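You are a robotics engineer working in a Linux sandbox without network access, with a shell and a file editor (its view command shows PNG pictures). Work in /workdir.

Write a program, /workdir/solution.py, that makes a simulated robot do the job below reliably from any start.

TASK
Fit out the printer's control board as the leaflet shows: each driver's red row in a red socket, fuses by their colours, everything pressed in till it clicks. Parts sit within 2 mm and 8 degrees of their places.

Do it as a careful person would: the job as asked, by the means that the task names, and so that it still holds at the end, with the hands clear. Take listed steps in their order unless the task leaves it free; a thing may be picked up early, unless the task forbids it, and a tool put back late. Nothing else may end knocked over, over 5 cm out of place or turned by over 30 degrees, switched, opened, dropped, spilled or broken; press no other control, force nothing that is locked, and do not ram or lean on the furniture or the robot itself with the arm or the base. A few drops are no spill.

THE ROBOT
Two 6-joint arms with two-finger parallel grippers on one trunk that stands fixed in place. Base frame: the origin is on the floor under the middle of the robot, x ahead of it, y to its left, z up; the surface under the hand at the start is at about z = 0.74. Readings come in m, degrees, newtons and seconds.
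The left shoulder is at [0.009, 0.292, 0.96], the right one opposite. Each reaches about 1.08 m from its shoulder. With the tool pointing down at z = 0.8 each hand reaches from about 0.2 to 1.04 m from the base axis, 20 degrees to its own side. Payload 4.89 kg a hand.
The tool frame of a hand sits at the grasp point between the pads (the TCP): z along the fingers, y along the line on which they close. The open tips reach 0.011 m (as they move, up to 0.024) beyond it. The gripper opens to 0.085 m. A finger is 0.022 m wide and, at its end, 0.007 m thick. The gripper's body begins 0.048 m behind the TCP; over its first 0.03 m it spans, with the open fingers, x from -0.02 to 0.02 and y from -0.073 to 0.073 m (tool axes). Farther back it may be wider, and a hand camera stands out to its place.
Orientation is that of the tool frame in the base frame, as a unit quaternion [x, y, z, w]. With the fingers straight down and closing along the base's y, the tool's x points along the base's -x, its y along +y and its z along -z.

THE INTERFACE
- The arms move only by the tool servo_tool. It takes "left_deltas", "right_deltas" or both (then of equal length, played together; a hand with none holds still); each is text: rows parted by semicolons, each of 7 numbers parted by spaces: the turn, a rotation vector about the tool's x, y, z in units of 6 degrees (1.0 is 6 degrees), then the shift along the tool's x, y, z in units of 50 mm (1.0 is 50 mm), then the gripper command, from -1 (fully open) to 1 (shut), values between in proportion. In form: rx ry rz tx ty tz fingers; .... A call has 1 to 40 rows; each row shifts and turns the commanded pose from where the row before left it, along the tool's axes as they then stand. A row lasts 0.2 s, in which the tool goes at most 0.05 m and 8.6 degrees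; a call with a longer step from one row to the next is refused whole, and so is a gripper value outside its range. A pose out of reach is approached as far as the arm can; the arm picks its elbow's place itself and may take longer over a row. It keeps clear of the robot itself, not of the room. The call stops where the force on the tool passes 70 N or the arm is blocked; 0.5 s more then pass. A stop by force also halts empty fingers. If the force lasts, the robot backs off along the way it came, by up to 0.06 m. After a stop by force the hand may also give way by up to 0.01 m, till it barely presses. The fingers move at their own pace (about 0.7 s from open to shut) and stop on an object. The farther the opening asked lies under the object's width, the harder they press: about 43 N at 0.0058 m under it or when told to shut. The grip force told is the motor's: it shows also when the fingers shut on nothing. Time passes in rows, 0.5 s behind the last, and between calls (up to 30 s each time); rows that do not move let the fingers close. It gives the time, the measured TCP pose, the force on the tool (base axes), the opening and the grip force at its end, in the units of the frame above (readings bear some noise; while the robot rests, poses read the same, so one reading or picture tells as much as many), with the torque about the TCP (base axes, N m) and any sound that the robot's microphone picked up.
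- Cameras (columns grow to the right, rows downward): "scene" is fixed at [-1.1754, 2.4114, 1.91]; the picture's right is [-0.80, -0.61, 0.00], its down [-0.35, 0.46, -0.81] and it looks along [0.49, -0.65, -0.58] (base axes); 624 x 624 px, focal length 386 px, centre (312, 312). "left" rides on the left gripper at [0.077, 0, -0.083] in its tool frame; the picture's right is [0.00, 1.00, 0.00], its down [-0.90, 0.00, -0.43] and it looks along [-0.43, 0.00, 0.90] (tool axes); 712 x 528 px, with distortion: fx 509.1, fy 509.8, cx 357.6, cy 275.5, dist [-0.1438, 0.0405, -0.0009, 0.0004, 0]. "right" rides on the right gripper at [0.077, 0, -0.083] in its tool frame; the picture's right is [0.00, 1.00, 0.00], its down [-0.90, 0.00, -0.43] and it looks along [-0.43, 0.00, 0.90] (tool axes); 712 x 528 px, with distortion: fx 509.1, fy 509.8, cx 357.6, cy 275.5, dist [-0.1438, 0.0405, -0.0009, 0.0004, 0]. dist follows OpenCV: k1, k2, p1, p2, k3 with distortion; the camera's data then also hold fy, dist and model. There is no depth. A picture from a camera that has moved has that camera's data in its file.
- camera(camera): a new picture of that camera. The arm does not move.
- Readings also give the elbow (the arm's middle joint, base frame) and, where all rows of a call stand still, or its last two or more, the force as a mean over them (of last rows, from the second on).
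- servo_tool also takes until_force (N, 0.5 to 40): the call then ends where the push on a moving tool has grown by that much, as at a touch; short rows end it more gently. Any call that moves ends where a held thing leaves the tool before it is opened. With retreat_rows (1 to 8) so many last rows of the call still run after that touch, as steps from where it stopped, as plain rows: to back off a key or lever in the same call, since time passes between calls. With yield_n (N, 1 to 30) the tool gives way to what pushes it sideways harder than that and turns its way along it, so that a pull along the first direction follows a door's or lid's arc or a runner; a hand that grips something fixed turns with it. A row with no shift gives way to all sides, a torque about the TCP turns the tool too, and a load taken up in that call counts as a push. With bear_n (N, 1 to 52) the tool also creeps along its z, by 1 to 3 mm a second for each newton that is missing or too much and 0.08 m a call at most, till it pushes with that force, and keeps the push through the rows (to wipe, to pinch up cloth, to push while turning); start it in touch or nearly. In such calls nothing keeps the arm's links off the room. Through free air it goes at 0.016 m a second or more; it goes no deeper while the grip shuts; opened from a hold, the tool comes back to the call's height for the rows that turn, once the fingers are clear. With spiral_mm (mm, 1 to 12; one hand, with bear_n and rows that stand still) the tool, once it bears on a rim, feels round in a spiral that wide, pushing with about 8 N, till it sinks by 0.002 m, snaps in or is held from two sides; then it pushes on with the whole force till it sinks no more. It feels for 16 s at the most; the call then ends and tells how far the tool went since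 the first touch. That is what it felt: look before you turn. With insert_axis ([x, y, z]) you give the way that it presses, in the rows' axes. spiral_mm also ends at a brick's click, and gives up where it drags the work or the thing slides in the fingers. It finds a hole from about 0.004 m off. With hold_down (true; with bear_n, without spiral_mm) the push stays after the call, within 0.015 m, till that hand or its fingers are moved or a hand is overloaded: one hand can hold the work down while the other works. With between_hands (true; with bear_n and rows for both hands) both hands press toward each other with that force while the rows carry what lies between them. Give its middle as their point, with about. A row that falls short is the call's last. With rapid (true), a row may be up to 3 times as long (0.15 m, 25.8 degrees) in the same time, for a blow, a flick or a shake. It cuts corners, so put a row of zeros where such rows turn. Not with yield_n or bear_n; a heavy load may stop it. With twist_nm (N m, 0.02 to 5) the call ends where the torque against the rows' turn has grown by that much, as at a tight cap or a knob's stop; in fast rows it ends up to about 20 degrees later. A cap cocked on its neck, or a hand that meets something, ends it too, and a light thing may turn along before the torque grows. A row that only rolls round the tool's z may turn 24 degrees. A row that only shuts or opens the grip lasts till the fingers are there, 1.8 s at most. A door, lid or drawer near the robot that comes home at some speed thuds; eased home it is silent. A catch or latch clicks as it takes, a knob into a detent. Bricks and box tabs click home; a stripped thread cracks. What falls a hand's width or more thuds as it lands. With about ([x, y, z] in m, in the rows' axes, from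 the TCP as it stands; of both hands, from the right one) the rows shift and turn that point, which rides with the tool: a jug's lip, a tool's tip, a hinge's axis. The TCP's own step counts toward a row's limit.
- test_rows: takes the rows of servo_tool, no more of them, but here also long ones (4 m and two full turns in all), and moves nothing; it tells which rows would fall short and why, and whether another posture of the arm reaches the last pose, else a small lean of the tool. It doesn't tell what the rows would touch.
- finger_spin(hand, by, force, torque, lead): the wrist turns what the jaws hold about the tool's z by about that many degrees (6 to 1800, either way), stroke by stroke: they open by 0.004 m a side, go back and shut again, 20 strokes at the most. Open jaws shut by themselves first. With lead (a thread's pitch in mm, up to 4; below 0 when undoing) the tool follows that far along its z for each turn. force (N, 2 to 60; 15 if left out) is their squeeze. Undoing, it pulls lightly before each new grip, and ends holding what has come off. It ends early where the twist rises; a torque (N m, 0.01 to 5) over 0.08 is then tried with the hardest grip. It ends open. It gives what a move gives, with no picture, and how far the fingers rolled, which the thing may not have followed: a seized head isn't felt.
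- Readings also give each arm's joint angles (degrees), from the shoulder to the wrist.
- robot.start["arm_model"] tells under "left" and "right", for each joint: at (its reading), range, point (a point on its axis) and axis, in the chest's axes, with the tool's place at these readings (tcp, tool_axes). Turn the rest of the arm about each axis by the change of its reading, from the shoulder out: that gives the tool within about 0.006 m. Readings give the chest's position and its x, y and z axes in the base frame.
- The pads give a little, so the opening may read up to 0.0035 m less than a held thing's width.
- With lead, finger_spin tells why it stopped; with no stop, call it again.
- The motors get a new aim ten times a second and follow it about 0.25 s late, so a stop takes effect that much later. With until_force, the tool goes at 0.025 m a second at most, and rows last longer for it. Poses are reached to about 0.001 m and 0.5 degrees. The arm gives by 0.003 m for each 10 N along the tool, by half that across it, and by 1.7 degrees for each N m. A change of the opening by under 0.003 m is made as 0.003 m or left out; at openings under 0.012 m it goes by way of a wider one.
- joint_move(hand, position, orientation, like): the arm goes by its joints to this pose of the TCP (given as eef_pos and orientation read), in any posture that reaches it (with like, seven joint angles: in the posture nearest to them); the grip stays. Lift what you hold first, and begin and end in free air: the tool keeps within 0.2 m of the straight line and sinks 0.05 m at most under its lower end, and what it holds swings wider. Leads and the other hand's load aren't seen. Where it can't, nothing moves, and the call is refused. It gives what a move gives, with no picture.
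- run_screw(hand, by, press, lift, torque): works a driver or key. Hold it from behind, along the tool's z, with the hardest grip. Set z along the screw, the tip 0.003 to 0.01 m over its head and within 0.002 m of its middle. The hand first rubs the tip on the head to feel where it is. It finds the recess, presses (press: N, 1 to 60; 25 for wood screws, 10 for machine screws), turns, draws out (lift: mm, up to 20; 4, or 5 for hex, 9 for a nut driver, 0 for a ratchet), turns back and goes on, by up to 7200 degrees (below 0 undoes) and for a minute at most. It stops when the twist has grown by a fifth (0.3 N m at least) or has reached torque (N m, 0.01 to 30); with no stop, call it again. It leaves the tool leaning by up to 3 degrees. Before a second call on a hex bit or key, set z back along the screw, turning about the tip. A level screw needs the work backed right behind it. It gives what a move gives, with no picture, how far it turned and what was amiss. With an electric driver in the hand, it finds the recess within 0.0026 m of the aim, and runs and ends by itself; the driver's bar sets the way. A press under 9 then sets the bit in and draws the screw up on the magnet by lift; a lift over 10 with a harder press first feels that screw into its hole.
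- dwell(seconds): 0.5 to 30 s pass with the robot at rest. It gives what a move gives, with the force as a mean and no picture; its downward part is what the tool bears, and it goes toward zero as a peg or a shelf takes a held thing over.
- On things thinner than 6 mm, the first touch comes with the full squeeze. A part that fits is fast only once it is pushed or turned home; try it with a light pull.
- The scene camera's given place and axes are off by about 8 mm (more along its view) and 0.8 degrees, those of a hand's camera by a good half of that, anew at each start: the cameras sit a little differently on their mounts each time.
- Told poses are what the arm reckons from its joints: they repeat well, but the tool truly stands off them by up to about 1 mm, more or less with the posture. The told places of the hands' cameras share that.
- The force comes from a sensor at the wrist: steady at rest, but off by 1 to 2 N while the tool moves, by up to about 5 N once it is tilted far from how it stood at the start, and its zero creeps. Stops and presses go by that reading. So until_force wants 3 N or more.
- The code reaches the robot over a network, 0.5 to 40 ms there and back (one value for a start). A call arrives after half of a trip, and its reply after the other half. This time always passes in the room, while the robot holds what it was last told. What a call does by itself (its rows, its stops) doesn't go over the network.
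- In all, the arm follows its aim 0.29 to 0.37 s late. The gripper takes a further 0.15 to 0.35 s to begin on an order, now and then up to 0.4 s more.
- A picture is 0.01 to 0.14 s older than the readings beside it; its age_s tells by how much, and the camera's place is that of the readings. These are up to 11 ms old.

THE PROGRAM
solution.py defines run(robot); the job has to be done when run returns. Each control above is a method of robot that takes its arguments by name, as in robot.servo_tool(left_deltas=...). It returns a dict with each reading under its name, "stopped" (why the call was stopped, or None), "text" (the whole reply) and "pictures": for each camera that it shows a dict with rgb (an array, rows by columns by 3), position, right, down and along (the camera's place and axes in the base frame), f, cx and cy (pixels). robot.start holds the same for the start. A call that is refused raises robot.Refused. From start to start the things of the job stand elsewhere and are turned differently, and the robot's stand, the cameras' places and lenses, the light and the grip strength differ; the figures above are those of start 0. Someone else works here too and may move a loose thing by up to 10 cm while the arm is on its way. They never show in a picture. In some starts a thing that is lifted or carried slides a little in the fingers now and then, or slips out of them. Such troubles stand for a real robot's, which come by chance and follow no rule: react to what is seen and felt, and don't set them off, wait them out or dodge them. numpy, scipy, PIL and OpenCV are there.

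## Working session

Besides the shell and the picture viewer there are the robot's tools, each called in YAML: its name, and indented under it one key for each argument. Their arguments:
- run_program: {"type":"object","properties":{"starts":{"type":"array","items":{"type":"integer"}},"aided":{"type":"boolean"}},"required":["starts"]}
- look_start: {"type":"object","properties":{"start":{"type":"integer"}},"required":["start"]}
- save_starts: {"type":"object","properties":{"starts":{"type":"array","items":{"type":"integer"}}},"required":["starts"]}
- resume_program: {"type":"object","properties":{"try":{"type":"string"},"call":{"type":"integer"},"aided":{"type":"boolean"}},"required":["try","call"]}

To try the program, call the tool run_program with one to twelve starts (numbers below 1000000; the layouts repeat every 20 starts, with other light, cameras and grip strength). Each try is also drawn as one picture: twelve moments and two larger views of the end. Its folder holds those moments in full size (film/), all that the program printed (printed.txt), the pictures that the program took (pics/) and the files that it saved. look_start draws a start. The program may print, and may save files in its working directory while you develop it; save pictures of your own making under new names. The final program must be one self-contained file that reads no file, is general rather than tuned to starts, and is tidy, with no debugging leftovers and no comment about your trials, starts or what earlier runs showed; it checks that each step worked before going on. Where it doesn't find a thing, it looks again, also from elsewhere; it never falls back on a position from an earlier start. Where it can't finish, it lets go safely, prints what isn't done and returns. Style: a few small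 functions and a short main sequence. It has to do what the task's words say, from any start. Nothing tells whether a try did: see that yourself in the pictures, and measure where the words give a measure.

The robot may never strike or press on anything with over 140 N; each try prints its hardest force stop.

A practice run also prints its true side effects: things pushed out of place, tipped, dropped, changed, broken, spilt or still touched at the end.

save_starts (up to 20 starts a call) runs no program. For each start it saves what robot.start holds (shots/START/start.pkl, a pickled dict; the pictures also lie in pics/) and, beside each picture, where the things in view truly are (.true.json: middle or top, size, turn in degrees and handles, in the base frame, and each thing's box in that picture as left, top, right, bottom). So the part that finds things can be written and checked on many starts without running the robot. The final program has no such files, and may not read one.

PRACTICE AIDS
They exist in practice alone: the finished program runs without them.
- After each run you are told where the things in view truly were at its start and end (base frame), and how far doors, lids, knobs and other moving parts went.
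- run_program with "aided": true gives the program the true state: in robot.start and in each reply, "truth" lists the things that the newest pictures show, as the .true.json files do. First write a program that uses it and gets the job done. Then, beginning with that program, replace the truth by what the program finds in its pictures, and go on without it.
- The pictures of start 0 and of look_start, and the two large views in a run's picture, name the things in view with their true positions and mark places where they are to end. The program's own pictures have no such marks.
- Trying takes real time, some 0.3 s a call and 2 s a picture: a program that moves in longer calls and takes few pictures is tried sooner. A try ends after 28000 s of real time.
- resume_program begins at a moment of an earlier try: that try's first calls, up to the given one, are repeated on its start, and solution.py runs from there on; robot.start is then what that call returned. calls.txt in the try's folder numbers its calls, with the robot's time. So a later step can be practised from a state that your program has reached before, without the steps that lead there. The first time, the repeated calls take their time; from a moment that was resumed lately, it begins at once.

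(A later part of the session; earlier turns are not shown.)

```bash
cd /workdir; ls; wc -l src/* dev/*
```

```text
dev
pics
runs
shots
solution.py
src
start0
v
   25 src/00_head.py
  142 src/10_geom.py
  135 src/20_models.py
  255 src/30_vision.py
  113 src/35_table.py
   98 src/40_arm.py
  124 src/50_bench.py
  130 src/60_plan.py
  153 src/70_act.py
   55 src/90_main.py
   30 dev/ba.py
   43 dev/ba2.py
   38 dev/base.py
   11 dev/c1.py
   53 dev/c2.py
   17 dev/c3.py
   18 dev/c4.py
    6 dev/c5.py
   13 dev/c6.py
    7 dev/c7.py
    0 dev/cal18.pkl
    9 dev/calls.py
   37 dev/e1.py
   16 dev/e2.py
   13 dev/e3.py
    6 dev/e4.py
   16 dev/e5.py
   15 dev/fake.py
   37 dev/lib.py
   28 dev/m1.py
   16 dev/mk.sh
   25 dev/plantest.py
   46 dev/trace.py
    7 dev/truth.py
   14 dev/view.py
 1751 total
```

```bash
cd /workdir; cat src/00_head.py src/10_geom.py src/20_models.py
```

```text
"""Fit out the printer's control board: drivers, fuses, relay, terminal plugs, fan mount.

One arm does the work. Its camera is calibrated on the board, and every thing is found by fitting a
box model to pictures. Lying parts go by way of a free spot near the table's edge, where the hand
has room to tilt and take them by their top end. Poses are 4x4 matrices, in metres, in the base frame.
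"""
from dataclasses import dataclass, replace
from functools import cache, cached_property, lru_cache
from itertools import product

import cv2
import numpy as np
from scipy.optimize import least_squares
from scipy.spatial.transform import Rotation

MM = 0.001
X, Y, Z = np.eye(3)
TABLE_Z = 0.74
SAFE_Z = TABLE_Z + 0.108


class Trouble(Exception):
    """A step that did not work out."""


# ---------------------------------------------------------------- geometry

def unit(v):
    return np.asarray(v, float) / np.linalg.norm(v, axis=-1, keepdims=True)


def turn(axis, degrees):
    return Rotation.from_rotvec(unit(axis) * np.radians(degrees)).as_matrix()


def heading(degrees):
    return np.array([np.cos(np.radians(degrees)), np.sin(np.radians(degrees)), 0.0])


def bearing(v):
    return np.degrees(np.arctan2(v[1], v[0]))


def angle(a, b):
    return np.degrees(np.arccos(np.clip(unit(a) @ unit(b), -1, 1)))


def axes(z, x):
    """The rotation with this z axis whose x axis is nearest to x."""
    z = unit(z)
    x = unit(x - z * (x @ z))
    return np.c_[x, np.cross(z, x), z]


def pose(position=(0, 0, 0), rotation=np.eye(3)):
    T = np.eye(4)
    T[:3, :3], T[:3, 3] = rotation, position
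    return T


def inverse(T):
    return pose(-T[:3, :3].T @ T[:3, 3], T[:3, :3].T)


def apply(T, points):
    return points @ T[:3, :3].T + T[:3, 3]


def shifted(T, shift):
    return pose(T[:3, 3] + shift, T[:3, :3])


def nudged(T, step, pivot):
    """T turned by the rotation vector step[:3] about the pivot and shifted by step[3:]."""
    R = Rotation.from_rotvec(step[:3]).as_matrix()
    return pose(pivot + step[3:] - R @ pivot, R) @ T


def distance(A, B):
    return np.linalg.norm(A[:3, 3] - B[:3, 3])


def swivel(A, B):
    """The angle between the orientations of two poses."""
    return np.degrees(np.arccos(np.clip((np.sum(A[:3, :3] * B[:3, :3]) - 1) / 2, -1, 1)))


def span(middle, size):
    return middle - size / 2, middle + size / 2


class Shape:
    """Boxes (material, x range, y range, z range in mm) in a thing's own frame."""

    def __init__(self, boxes):
        self.boxes = list(boxes)
        self.material = np.array([list(MATERIALS).index(box[0]) for box in self.boxes])
        ranges = np.sort([box[1:] for box in self.boxes], axis=2) * MM
        self.low, self.high = ranges[..., 0], ranges[..., 1]
        self.corners = np.array([corner for box in ranges for corner in product(*box)])
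        self.middle = (self.low.min(0) + self.high.max(0)) / 2
        self.size = self.high.max(0) - self.low.min(0)
        self.radius = np.linalg.norm(self.corners - self.middle, axis=1).max()
        self.area = self.size.prod() / self.size.min() / MM ** 2

    @cached_property
    def outline(self):
        """Points along all box edges, and their directions."""
        points, directions = [], []
        for (low, high), axis in product(zip(self.low, self.high), range(3)):
            count = int((high[axis] - low[axis]) / max(self.radius / 50, 0.7 * MM))
            steps = list(zip(low, high))
            steps[axis] = np.linspace(low[axis], high[axis], count + 2)[1:-1]
            points += product(*steps)
            directions += [np.eye(3)[axis]] * 4 * count
        return np.array(points), np.array(directions)


@dataclass(eq=False)
class Thing:
    """A shape at a pose."""
    shape: Shape
    pose: np.ndarray

    def at(self, T):
        return Thing(self.shape, T)

    @property
    def middle(self):
        return apply(self.pose, self.shape.middle)

    @property
    def corners(self):
        return apply(self.pose, self.shape.corners)

    def cast(self, origin, rays):
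        """Distance, material (0 for a miss) and face axis of each ray's first hit."""
        shape, towards = self.shape, self.middle - origin
        hits = np.zeros((3, len(rays)))
        hits[0] = np.inf
        close = towards @ towards - (rays @ towards) ** 2 < shape.radius ** 2
        start = apply(inverse(self.pose), origin)
        slope = (1 / (rays[close] @ self.pose[:3, :3] + 1e-12)).T.astype(np.float32)[:, None]
        a, b = ((side - start).T.astype(np.float32)[..., None] * slope for side in (shape.low, shape.high))
        entries = np.minimum(a, b)
        near, far = entries.max(0), np.maximum(a, b).min(0)
        near[(near > far) | (far < 0)] = np.inf
        box, ray = near.argmin(0), np.arange(near.shape[1])
        hits[:, close] = near[box, ray], shape.material[box] * np.isfinite(near[box, ray]), entries[:, box, ray].argmax(0)
        return hits

    @cached_property
    def points(self):
        return np.r_[self.corners, apply(self.pose, self.shape.outline[0])]

    def clearance(self, points, most):
        """The distance to the nearest of the points, or most if that is less."""
        shape, local = self.shape, apply(inverse(self.pose), points)
        local = local[(np.abs(local - shape.middle) < shape.size / 2 + most).all(1), None]
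        return np.linalg.norm(np.maximum(np.maximum(shape.low - local, local - shape.high), 0), axis=2).min(initial=most)

    def room(self, others, most):
        """The distance to the nearest of the other things, or most if that is less."""
        near = [other for other in others if self.clearance(other.middle[None], other.shape.radius + most) < other.shape.radius + most]
        return min((a.clearance(b.points, most) for other in near for a, b in ((self, other), (other, self))), default=most)


# ---------------------------------------------------------------- the things

# Each material's colour relative to the table top, and how readily its pixels show each tint.
TINTS = ("pale", "dark", "red", "orange", "yellow", "green", "blue")
MATERIALS = {
    "table": ((1.0, 1.0, 1.0), {"pale": 1}),
    "steel": ((1.0, 1.0, 1.0), {"pale": 1}),
    "white": ((1.2, 1.2, 1.2), {"pale": 1}),
    "grey": ((0.6, 0.6, 0.6), {"pale": 1, "dark": 0.3}),
    "black": ((0.25, 0.25, 0.25), {"dark": 1}),
    "red": ((1.0, 0.2, 0.2), {"red": 1}),
    "orange": ((1.2, 0.65, 0.15), {"orange": 1}),
    "yellow": ((1.2, 1.05, 0.2), {"yellow": 1}),
    "gold": ((1.0, 0.8, 0.35), {"yellow": 0.5, "orange": 0.5, "pale": 0.5, "dark": 0.1}),
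    "pins": ((1.0, 0.9, 0.65), {"yellow": 0.5, "orange": 0.5, "pale": 0.8, "dark": 0.1, "red": 0.1}),
    "green": ((0.3, 0.8, 0.35), {"green": 1}),
    "pcb": ((0.2, 0.35, 0.25), {"green": 0.6, "dark": 0.2, "pale": 0.7}),
    "blue": ((0.2, 0.4, 0.9), {"blue": 1, "dark": 0.1}),
}
COLOURS = np.array([colour for colour, _ in MATERIALS.values()])
LOG_ODDS = np.log([[shown.get(tint, 0.04) for tint in TINTS] for _, shown in MATERIALS.values()])


class Part(Shape):
    """A part, upright as it sits on the board.

    It is first spotted as a patch of its colour. rests are the turns (axis, degrees) in which it can lie. handles are the ways to hold it: the axis
    along which the jaws close, the height and the width there, and how low the fingertips may go if
    it is to be put in that way, all in mm. A keyed part fits only one way round.
    """

    def __init__(self, name, colour, keyed, boxes, rests, handles):
        super().__init__(boxes)
        self.name, self.keyed, self.handles = name, keyed, handles
        self.tint = next(iter(MATERIALS[colour][1]))
        self.patch = max(np.sort(np.ptp(box[1:], axis=1))[1:].prod() for box in boxes if box[0] == colour)
        turns = [turn(*rest) for rest in rests]
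        self.rests = [pose([*-(R @ self.middle)[:2], -(self.corners @ R[2]).min()], R) for R in turns]


DRIVER = Part(
    "driver", "blue", True,
    [("white", span(0, 15.2), span(0, 20.3), (2.45, 4.05)), ("blue", span(0, 10), span(0, 14), (4.05, 17))]
    + [box for colour, x in (("red", -6.35), ("black", 6.35))
       for box in ((colour, span(x, 2.5), span(0, 20.3), (0, 2.45)), (colour, span(x, 2.5), span(0, 20.3), (4.05, 4.7)),
                   ("pins", span(x, 0.7), span(0, 18.5), (-6, 0)))],
    [(Y, 102), (Y, -102), (Y, 0), (X, 104), (X, -104), (X, 180)],
    [(Y, 10, 14, 5.7), (X, 10, 10, 5.7), (Y, 2.4, 20.3, None), (X, 2.4, 15.2, None), (Z, 5.5, 23, None)])
FUSES = [Part(
    f"{colour} fuse", colour, False,
    [(colour, span(0, 5), span(0, 18), (0, 10.4)), (colour, span(0, 5.4), span(0, 19), (10.4, 12.4))]
    + [("steel", span(0, 0.7), span(y, 5.2), (-6.7, 0)) for y in (-4.6, 4.6)],
    [(Y, 88), (X, 90), (X, 180)],
    [(Y, 6.5, 19, 0.5), (X, 6.5, 5.4, 1), (Y, 6.5, 19, None), (Z, 2.8, 19.1, None)])
    for colour in ("red", "blue", "yellow")]
RELAY = Part(
    "relay", "black", False,
    [("black", span(0, 21.8), span(0, 15.5), (0, 23.7))]
    + [("gold", span(x, 0.8), span(0, 10.4), (-7.7, 0)) for x in (-4.5, 4.5)],
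    [(X, 90), (Y, 90), (X, 180)],
    [(X, 14, 22, 1), (Y, 14, 15.6, 1), (X, 12, 22, None), (Y, 12, 15.6, None), (Z, 8, 31.5, None)])
PLUG = Part(
    "plug", "green", True,
    [("green", span(0, 20.2), span(0, 10.9), (7.6, 21.3)), ("green", span(0, 19), (-2.5, 4.6), (0, 7.6))]
    + [("grey", span(x, 3.2), span(1, 3.2), (21, 21.4)) for x in (-7.5, -2.5, 2.5, 7.5)],
    [(X, 90), (X, -90), (X, 0), (Y, 90), (Y, -90), (X, 180)],
    [(Y, 18, 11, 14.6), (X, 14, 20.2, None), (Y, 14, 11, None), (Z, 10.7, 21.3, None)])
FAN_MOUNT = Part(
    "fan mount", "black", False,
    [("orange", span(0, 147.2), span(0, 43.8), (0, 4.8)), ("black", span(0, 39.5), span(0, 39.5), (4.8, 14.6))]
    + [box for x in (-80, 80) for box in (("orange", span(x, 16.8), span(0, 4), (0, 7.7)),
                                          ("orange", span(x, 4), span(0, 16.8), (0, 7.7)))],
    [(X, 0)],
    [(Y, 9, 40, 5.8), (X, 9, 40, 5.8)])
PARTS = [FAN_MOUNT, PLUG, DRIVER, *FUSES, RELAY]

# The board's frame is in the middle of its top face: x along the row of drivers, y towards that row.
BOARD_HEIGHT = 53.7 * MM
DRIVER_X, FUSE_X, PLUG_X = (-56, -28, 0, 28, 56), (-74, -48, -22), (42, 72)
BOARD = Shape(
    [("steel", span(0, 200), span(0, 110), (-53.7, -5)),
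     ("pcb", span(0, 180), span(0, 96), (-1.6, 0)),
     ("white", span(12, 18.2), span(-27, 18.2), (0, 8))]
    + [box for x in DRIVER_X for box in (("red", span(x - 6.35, 4.8), span(20, 23.2), (0, 8.5)),
                                         ("black", (x - 3.95, x + 8.75), span(20, 23.2), (0, 8.5)))]
    + [box for fuse, x in zip(FUSES, FUSE_X) for box in (("black", span(x, 6.4), span(-25, 22), (0, 9)),
                                                         (fuse.tint, span(x, 16), span(-42.25, 7.6), (-1, 0.02)))]
    + [box for x in PLUG_X for box in (("green", span(x, 23.8), span(-30.5, 11.8), (0, 9)),
                                       ("green", span(x, 23.8), (-26, -24.6), (9, 15)))]
    + [box for x in (-80, 80) for box in (("steel", span(x, 8), span(20, 8), (0, 33)),
                                          ("steel", span(x, 4.5), span(20, 4.5), (33, 39)))])
RACK_Y = (-58, 0, 58)
RACK = Shape([("steel", span(0, 43.6), span(0, 167.6), (0, 2.5))]
             + [("grey", span(0, 9.5), span(y, 26), (2.5, 11)) for y in RACK_Y])


@dataclass(frozen=True)
class Seat:
    """Where a part belongs on the board, and how deep it goes in (mm)."""
    part: Part
    place: tuple
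    depth: float


# In the leaflet's order.
SEATS = ([Seat(DRIVER, (x, 20, 8.5), 6) for x in DRIVER_X]
         + [Seat(fuse, (x, -25, 9), 6.7) for fuse, x in zip(FUSES, FUSE_X)]
         + [Seat(RELAY, (12, -27, 8), 7.7)]
         + [Seat(PLUG, (x, -31.55, 1.4), 7.6) for x in PLUG_X]
         + [Seat(FAN_MOUNT, (0, 20, 33), 6)])


def fingertip(gap):
    """How far the fingertips reach beyond the TCP: they swing on links as the jaws close."""
    return np.sqrt(0.05715 ** 2 - (gap / 2 - 0.0051) ** 2) - 0.0328


@cache
def hand_shape(half):
    """The gripper and its camera in the tool's frame, with the jaws half mm from the middle."""
    tip = fingertip(2 * half * MM) / MM
    fingers = [("black", span(0, width), (side * half, side * (half + thickness)), (tip - back, tip - front))
               for side in (-1, 1)
               for width, thickness, front, back in ((22, 7.5, 0, 20), (22, 13, 20, 38), (27, 27, 36, 50), (39, 36, 50, 75))]
    return Shape(fingers + [("black", span(0, 44), span(0, 2 * max(54, half + 36)), (-90, -48)),
                            ("black", span(0, 82), span(0, 84), (-200, -88)),
                            ("black", (-58, -27), span(0, 50), (-115, -71)),
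                            ("black", (61, 101), span(0, 50), (-114, -73)),
                            ("black", (37, 101), span(0, 50), (-130, -110))])


def hand_at(tool, gap):
    return Thing(hand_shape(round(gap / MM * 2) / 4), tool)
```

```bash
cd /workdir; cat src/30_vision.py src/35_table.py
```

```text
# ---------------------------------------------------------------- pictures

class View:
    """A hand camera's picture. The correction of the camera's mount is shared with its arm."""

    def __init__(self, picture, mount, lens, gap):
        self.mount, self.told = mount, told_pose(picture)
        self.tool = self.told @ inverse(lens)
        hand = hand_at(self.tool, gap)
        self.fingers = Thing(Shape(hand.shape.boxes[:8]), self.tool)
        self.matrix = np.array([[picture["f"], 0, picture["cx"]], [0, picture["fy"], picture["cy"]], [0, 0, 1]])
        self.dist = np.array(picture["dist"], float)
        rgb = cv2.GaussianBlur(picture["rgb"].astype(np.float32), (0, 0), 0.7)
        self.rgb = rgb / table_colour(rgb)
        self.tint = tints(self.rgb)

    @property
    def camera(self):
        return self.told @ mount_correction(*self.mount)

    def project(self, points):
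        local = apply(inverse(self.camera), points)
        a, b = np.moveaxis(np.clip(local[..., :2] / np.maximum(local[..., 2:], 1e-3), -1.5, 1.5), -1, 0)
        k1, k2, p1, p2, k3 = self.dist
        r = a * a + b * b
        scale = 1 + r * (k1 + r * (k2 + r * k3))
        bent = np.stack([a * scale + 2 * p1 * a * b + p2 * (r + 2 * a * a),
                         b * scale + 2 * p2 * a * b + p1 * (r + 2 * b * b)], -1)
        return bent * self.matrix.diagonal()[:2] + self.matrix[:2, 2]

    def rays(self, pixels):
        flat = cv2.undistortPoints(np.reshape(pixels, (-1, 1, 2)).astype(float), self.matrix, self.dist)[:, 0]
        return unit(np.c_[flat, np.ones(len(flat))] @ self.camera[:3, :3].T)

    def on_level(self, pixel, z):
        origin, ray = self.camera[:3, 3], self.rays(pixel)[0]
        return origin + ray * (z - origin[2]) / min(ray[2], -0.05)

    def range(self, points):
        return np.linalg.norm(points - self.camera[:3, 3], axis=-1)

    def across(self, point, size):
        """How many pixels a length covers at that point."""
        return size * self.matrix[0, 0] / self.range(point)

    def inside(self, pixels, margin=0):
        return ((pixels >= margin) & (pixels <= np.array(self.tint.shape[::-1]) - 1 - margin)).all(-1)

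    def cast(self, scene, rays):
        """Distance, material and face axis where the rays first meet the fingers or a thing of the scene."""
        hits = np.array([thing.cast(self.camera[:3, 3], rays) for thing in (self.fingers, *scene)])
        depth, material, face = hits[hits[:, 0].argmin(0), :, np.arange(len(rays))].T
        return depth, material.astype(int), face

    def sees(self, points, scene, margin=0):
        depth = self.cast(scene, unit(points - self.camera[:3, 3]))[0]
        return self.inside(self.project(points), margin) & (depth > self.range(points) - 0.2 * MM)


def told_pose(picture):
    return pose(picture["position"], axes(picture["along"], np.array(picture["right"])))


@lru_cache(16)
def mount_correction(*step):
    return nudged(np.eye(4), np.array(step), np.zeros(3))


def table_colour(rgb):
    """The commonest colour among the picture's brighter, greyish pixels."""
    pixels = rgb[::4, ::4].reshape(-1, 3) + 1
    pixels = pixels[pixels.min(1) > 0.7 * pixels.max(1)]
    pixels = pixels[pixels.mean(1) > 0.55 * np.percentile(pixels.mean(1), 85)]
    return np.median(pixels, 0)


def tints(rgb):
    """Each pixel's index into TINTS."""
    hue, saturation, value = cv2.split(cv2.cvtColor(rgb, cv2.COLOR_RGB2HSV))
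    coloured = (saturation > 0.3) & (saturation * value > 0.09)
    by_hue = np.array([2, 3, 4, 5, 6, 2])[np.digitize(hue, [15, 38, 75, 180, 290])]
    return np.where(coloured, by_hue, value < 0.42).astype(np.uint8)


def sample(image, pixels, method=cv2.INTER_LINEAR):
    pixels = pixels.astype(np.float32)
    return cv2.remap(image, pixels[..., 0], pixels[..., 1], method, borderMode=cv2.BORDER_REPLICATE)


def find_edges(view, thing, reach, scene):
    """For the thing's visible edge points: the points, picture normals, best pixels nearby, contrasts."""
    own, directions = thing.shape.outline
    keep = view.sees(apply(thing.pose, own), [thing, *scene], reach + 2)
    if not keep.any():
        return np.zeros((0, 3)), np.zeros((0, 2)), np.zeros((0, 2)), np.zeros(0)
    own, points = own[keep], apply(thing.pose, own[keep])
    pixels = view.project(points)
    along = view.project(points + 0.1 * MM * directions[keep] @ thing.pose[:3, :3].T) - pixels
    normals = unit(along[:, ::-1] * (1, -1) + 1e-9)
    (_, behind, face), (_, ahead, other_face) = (view.cast([thing, *scene], view.rays(pixels + side * normals))
                                                 for side in (-1, 1))
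    keep = (behind != ahead) | ((face != other_face) & (behind > 0))
    for side in (-4, 4):
        keep &= view.cast(scene, view.rays(pixels + side * normals))[0] > view.range(points) + 2 * MM
    change = COLOURS[ahead] - COLOURS[behind]
    plain = np.linalg.norm(change, axis=1) < 0.2
    change = unit(np.where(plain[:, None], 1.0, change - 0.5 * change.mean(1, keepdims=True)))

    offsets = np.arange(-reach - 1, reach + 1.1, 0.5)
    profiles = sample(view.rgb, pixels[:, None] + offsets[:, None] * normals[:, None])
    slopes = np.einsum("nsc,nc->ns", profiles[:, 4:] - profiles[:, :-4], change)
    offset, contrast = peaks(np.where(plain[:, None], 0.6 * np.abs(slopes), slopes), offsets[2:-2])
    return own[keep], normals[keep], (pixels + offset[:, None] * normals)[keep], contrast[keep]


def peaks(curves, offsets):
    """Place and height of each curve's best peak, preferring those near offset 0."""
    rows, last = np.arange(len(curves)), len(offsets) - 2
    best = np.clip((curves * np.exp(-0.5 * (offsets / offsets[-1]) ** 2)).argmax(1), 1, last)
    best = np.clip(best + curves[rows[:, None], best[:, None] + (-1, 0, 1)].argmax(1) - 1, 1, last)
    before, peak, after = (curves[rows, best + k] for k in (-1, 0, 1))
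    between = np.clip(0.5 * (after - before) / np.maximum(2 * peak - before - after, 1e-6), -1, 1)
    return offsets[best] + between * (offsets[1] - offsets[0]), np.maximum(peak, 0) * (peak >= np.maximum(before, after))


def solve(views, edges, thing, start, freedom, tolerance, frame=np.eye(3), calibrate=False):
    """The thing, moved to lay its edge points on their pixels to within about tolerance pixels.

    freedom is how far it is likely to be turned about the frame's x, y, z (degrees) and shifted along
    them (mm) from the start. With calibrate, the camera's mount is corrected too.
    """
    mount = views[0].mount
    scales = np.r_[np.radians(freedom[:3]), np.multiply(freedom[3:], MM), np.repeat([np.radians(1), 5 * MM], 3)]
    weights = np.clip(np.concatenate([found[3] for found in edges]) / 0.25, 0, 0.5)

    def place(values):
        step = values * scales[:len(values)]
        if calibrate:
            mount[:] = step[6:]
        return nudged(start.pose, np.r_[frame @ step[:3], frame @ step[3:6]], start.middle)

    def misses(values):
        T = place(values)
        errors = np.concatenate([((view.project(apply(T, points)) - pixels) * normals).sum(1)
                                 for view, (points, normals, pixels, _) in zip(views, edges)]) / tolerance
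        return np.r_[weights * np.sign(errors) * np.sqrt(np.log1p(errors ** 2)), values]

    turned = Rotation.from_matrix(thing.pose[:3, :3] @ start.pose[:3, :3].T).as_rotvec()
    so_far = (np.r_[turned @ frame, (thing.middle - start.middle) @ frame, mount] / scales)[:12 if calibrate else 6]
    found = least_squares(lambda change: misses(so_far + change), 0 * so_far, method="lm", ftol=1e-4, max_nfev=200)
    return thing.at(place(so_far + found.x))


def fit(views, start, freedom, scene=(), reaches=(8, 5, 3, 2), frame=np.eye(3)):
    """The thing, moved till its edges lie on the pictures' edges, searching ever fewer pixels away."""
    thing = start
    for reach in reaches:
        edges = [find_edges(view, thing, reach, scene) for view in views]
        thing = solve(views, edges, thing, start, freedom, reach / 4, frame)
    return thing


def edge_support(views, thing, scene=()):
    """From 0 to 1: how clearly the pictures show the thing's edges where they ought to be."""
    support = [np.zeros(10)]
    for view in views:
        points, _, pixels, contrast = find_edges(view, thing, 2, scene)
        misses = np.linalg.norm(view.project(apply(thing.pose, points)) - pixels, axis=1)
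        support.append(np.clip(contrast / 0.1, 0, 1) * np.exp(-0.5 * misses ** 2))
    return np.concatenate(support).mean()


def pixel_grid(view, point, radius, cell, scene):
    """Rays through a square grid around the point, and there each material's log odds against the scene."""
    steps = np.arange(-radius, radius + 1) * cell
    pixels = np.stack(np.meshgrid(steps, steps), -1) + view.project(point)
    rays = view.rays(pixels)
    depth, background, _ = (values.reshape(pixels.shape[:2]) for values in view.cast(scene, rays))
    shown = np.array([sample(view.tint, pixels + cell * np.array(spot), cv2.INTER_NEAREST)
                      for spot in product((-0.25, 0.25), repeat=2)])
    evidence = (LOG_ODDS[:, shown] - LOG_ODDS[background, shown]).mean(1)
    return rays.reshape(*depth.shape, 3), np.float32(evidence * (view.inside(pixels) & (depth > view.range(point))))


def colour_support(views, thing, scene=()):
    """How well the thing explains the colours: log odds summed over its area in square mm, mean of the views."""
    total = 0.0
    for view in views:
        cell = thing.shape.radius / 24
        rays, evidence = pixel_grid(view, thing.middle, 24, view.across(thing.middle, cell), scene)
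        material = thing.cast(view.camera[:3, 3], rays.reshape(-1, 3))[1].astype(int)
        hit = np.flatnonzero(material)
        total += evidence.reshape(len(evidence), -1)[material[hit], hit].sum() * (cell / MM) ** 2
    return total / len(views)


def search(view, shape, rests, spot, step, scene=()):
    """The shape in each rest and turn about the vertical where it best fits the colours near the spot, best first.

    The rests are poses on the floor; the spot is a point near the shape's middle.
    """
    size, guesses, pixel = max(16, int(shape.radius / (4 * MM))), [], view.project(spot)
    slack, cell = size * 2 // 3, view.across(spot, shape.radius) / size
    rays, evidence = pixel_grid(view, spot, size + slack, cell, scene)
    rays = rays[slack:-slack, slack:-slack]
    for rest, yaw in product(rests, range(0, 360, step)):
        thing = Thing(shape, pose(rotation=turn(Z, yaw)) @ rest)
        thing = thing.at(shifted(thing.pose, view.on_level(pixel, thing.middle[2]) - thing.middle))
        material = thing.cast(view.camera[:3, 3], rays.reshape(-1, 3))[1].reshape(rays.shape[:2])
        scores = sum(cv2.matchTemplate(evidence[m], np.float32(material == m), cv2.TM_CCORR) for m in set(shape.material))
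        _, score, _, offset = cv2.minMaxLoc(scores)
        best = view.on_level(pixel + (np.array(offset) - slack) * cell, thing.middle[2])
        guesses.append((score, thing.at(shifted(thing.pose, best - thing.middle))))
    return [thing for _, thing in sorted(guesses, key=lambda guess: -guess[0])]


def spots(view, part, level):
    """The middles, on that level, of the picture's patches that have the part's tint and about its size."""
    mask = cv2.morphologyEx(np.uint8(view.tint == TINTS.index(part.tint)), cv2.MORPH_CLOSE, np.ones((3, 3)))
    _, _, stats, centres = cv2.connectedComponentsWithStats(cv2.morphologyEx(mask, cv2.MORPH_OPEN, np.ones((3, 3))))
    found = [(area, view.on_level(centre, level)) for area, centre in zip(stats[1:, 4], centres[1:])]
    return [spot for area, spot in found if 0.22 < area / view.across(spot, MM) ** 2 / part.patch < 3.5]


def distinct(guesses, count):
    """The first few guesses that are turned differently."""
    kept = []
    for guess in guesses:
        if len(kept) < count and all(swivel(guess.pose, other.pose) > 30 for other in kept):
            kept.append(guess)
    return kept


def find_board(view, shape):
    """The board as one picture shows it, or None."""
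    green = cv2.blur(np.float32(view.tint == TINTS.index("green")), (121, 121))
    spot = view.on_level(cv2.minMaxLoc(green)[3], TABLE_Z + BOARD_HEIGHT / 2)
    guesses = search(view, shape, [pose((TABLE_Z + BOARD_HEIGHT) * Z)], spot, 4)
    boards = [fit([view], guess, (0.3, 0.3, 5, 8, 8, 8), reaches=(16, 12, 8, 5, 3, 2)) for guess in distinct(guesses, 2)]
    board = max(boards, key=lambda board: edge_support([view], board))
    note("board", board.middle * 1e3, bearing(board.pose[:3, 0]), np.array([(edge_support([view], b), colour_support([view], b)) for b in boards]).ravel())  # DBG
    return board if edge_support([view], board) > 0.45 and colour_support([view], board) > 3000 else None


def agree(sightings):
    """The one board that all (view, board) sightings show, once the camera's mount is corrected."""
    views, seen = [view for view, _ in sightings], sightings[-1][1]
    start = board = seen.at(pose([*seen.pose[:2, 3], TABLE_Z + BOARD_HEIGHT], axes(Z, seen.pose[:3, 0])))
    edges = [find_edges(view, seen, 2, ()) for view, seen in sightings]
    for tolerance in (20, 4, 1, 0.5):
        board = solve(views, edges, board, start, (0.05, 0.05, 3, 5, 5, 0.01), tolerance, calibrate=True)
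    note("calibrated", board.middle * 1e3, bearing(board.pose[:3, 0]), np.degrees(views[0].mount[:3]), views[0].mount[3:] * 1e3, np.array([edge_support([v], board) for v in views]))  # DBG
    return board


# ---------------------------------------------------------------- the table

class Table:
    """The table top. Its frame lies on the front edge, with x pointing away from the robot.

    The leaflet leans back from about BACK behind the edge, and clutter is taken to be TALL.
    """
    BACK, TALL, CELL = 0.41, 0.065, 2 * MM

    def __init__(self, views, board):
        centre, steps = np.r_[board.middle[:2], TABLE_Z], np.arange(-0.5, 0.5, 4 * MM)
        cells = plane(steps, steps)
        pale = np.sign(mosaic(views, centre + cells, [board], lambda view: (view.tint == 0) - 0.5))
        edges = []
        for yaw in bearing(centre) + np.arange(-50, 50, 0.5):
            profile = np.histogram(cells @ heading(yaw), steps[steps < 0], weights=pale)[0]
            rise = np.correlate(profile, np.repeat([-1, 1], 4))
            edges.append((rise.max(), yaw, steps[rise.argmax() + 4]))
        _, self.yaw, offset = max(edges)
        self.pose = pose(centre + offset * heading(self.yaw), turn(Z, self.yaw))
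        front = apply(inverse(self.pose), centre + cells[pale > 0])
        self.ends = np.percentile(front[np.abs(front[:, 0] - 0.03) < 0.02, 1], [0.5, 99.5])
        self.back = max(self.BACK, apply(inverse(self.pose), board.corners)[:, 0].max())
        self.cells = apply(self.pose, plane(np.arange(0, self.back, self.CELL), np.arange(-0.5, 0.5, self.CELL)))
        self.clutter = np.zeros(self.cells.shape[:2], bool)

    def holds(self, point):
        depth, side, _ = apply(inverse(self.pose), point)
        return 0 < depth < self.back and abs(side) < 0.5

    def map_clutter(self, views, scene):
        """Note the large coloured patches that no known thing accounts for."""
        coloured = np.uint8(mosaic(views, self.cells, scene, lambda view: view.tint > 1) > 0.6)
        self.clutter = cv2.dilate(cv2.morphologyEx(coloured, cv2.MORPH_OPEN, np.ones((7, 7))), np.ones((11, 11))) > 0

    def clearance(self, points):
        """How far the points keep above the table, its neighbours and the leaflet."""
        depth, side, height = apply(inverse(self.pose), points).T
        overhang = np.minimum(-depth, np.minimum(side - self.ends[0], self.ends[1] - side))
        return np.minimum(np.maximum(height, overhang - 5 * MM), self.back + 0.45 * height - depth).min()

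    def cluttered(self, points):
        depth, side, _ = apply(inverse(self.pose), points[points[:, 2] < TABLE_Z + self.TALL]).T
        index = np.c_[depth, side + 0.5] // self.CELL
        return self.clutter[tuple(index[((index >= 0) & (index < self.clutter.shape)).all(1)].astype(int).T)].any()


def plane(xs, ys):
    return np.stack(np.broadcast_arrays(xs[:, None], ys, 0.0), -1)


def mosaic(views, cells, scene, image):
    """The mean of image(view) at each cell over the views that see it, and 0 where none does."""
    seen = np.array([view.sees(cells.reshape(-1, 3), scene).reshape(cells.shape[:2]) for view in views])
    values = [sample(np.float32(image(view)), view.project(cells)) for view in views]
    return (seen * values).sum(0) / np.maximum(seen.sum(0), 1)


def find_rack(views, table, scene):
    """The fuse rack, known by its three dark holders in a row, or None."""
    def darkness(view):
        grey = view.rgb.mean(2)
        return np.minimum(1 - grey / cv2.morphologyEx(grey, cv2.MORPH_CLOSE, np.ones((25, 25))), 0.5)

    dark = np.float32(mosaic(views, table.cells + 0.01 * Z, scene, darkness))
    steps, guesses = np.arange(-45, 46) * table.CELL, []
    for yaw in range(0, 180, 3):
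        across, along, _ = np.moveaxis(plane(steps, steps) @ turn(Z, yaw) / MM, -1, 0)
        stripes = [(np.abs(across) < 5) * np.select([np.abs(along - y) < 13, np.abs(along - y) < 26], [1.0, -1.0])
                   for y in RACK_Y]
        scores = sum(np.sqrt(np.maximum(cv2.filter2D(dark, -1, stripe, borderType=cv2.BORDER_CONSTANT), 0))
                     for stripe in stripes)
        _, score, _, (column, row) = cv2.minMaxLoc(scores)
        guesses.append((score, Thing(RACK, pose(table.cells[row, column], turn(Z, table.yaw + yaw)))))
    racks = [fit(views, guess, (0.01, 0.01, 2, 2, 2, 0.01), scene, (4, 3, 2))
             for guess in distinct([guess for _, guess in sorted(guesses, key=lambda guess: -guess[0])], 4)]
    rack = max(racks, key=lambda rack: edge_support(views, rack, scene))
    note("rack", show(rack), np.array([edge_support(views, r, scene) for r in racks]), np.sort([g[0] for g in guesses])[::-4][:5])  # DBG
    return rack if edge_support(views, rack, scene) > 0.25 else None


def likeness(views, thing, scene):
    """How well the thing explains the pictures: 1 or more for the right part at the right pose."""
    return edge_support(views, thing, scene) + 0.15 * min(colour_support(views, thing, scene) / thing.shape.area, 4.5)


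def recognise(views, part, spot, scene, freedom, floor=TABLE_Z):
    """(likeness, thing) for the part's pose near the spot that explains the views best."""
    found, rests = [(0, None)], [shifted(rest, floor * Z) for rest in part.rests]
    for guess in distinct(search(views[0], part, rests, spot, 4 if part is FAN_MOUNT else 15, scene), 8):
        if colour_support(views[:1], guess, scene) > 0.5 * part.area:
            thing = fit(views, guess, freedom, scene, (5, 3, 2))
            found.append((likeness(views, thing, scene), thing))
    return max(found, key=lambda pair: pair[0])


def find_parts(views, table, scene):
    """All loose parts that the pictures show."""
    found = []
    for part, view in product(PARTS, views):
        for spot in spots(view, part, TABLE_Z + 7 * MM):
            known = [thing for score, thing in found if score > 1]
            if table.holds(spot) and view.sees(spot[None], scene, 12)[0] and all(
                    thing.clearance(spot[None], 1) > 4 * MM for thing in known):
                found.append(recognise([view], part, spot, scene, (1, 1, 10, 2, 2, 0.5)))
    things = []
    for score, thing in sorted(found, key=lambda pair: -pair[0]):
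        if score > 0.75 and all(other.clearance(thing.middle[None], 1) > 4 * MM for other in things):
            things.append(thing)
            note("part", score, show(thing))  # DBG
    return things
```

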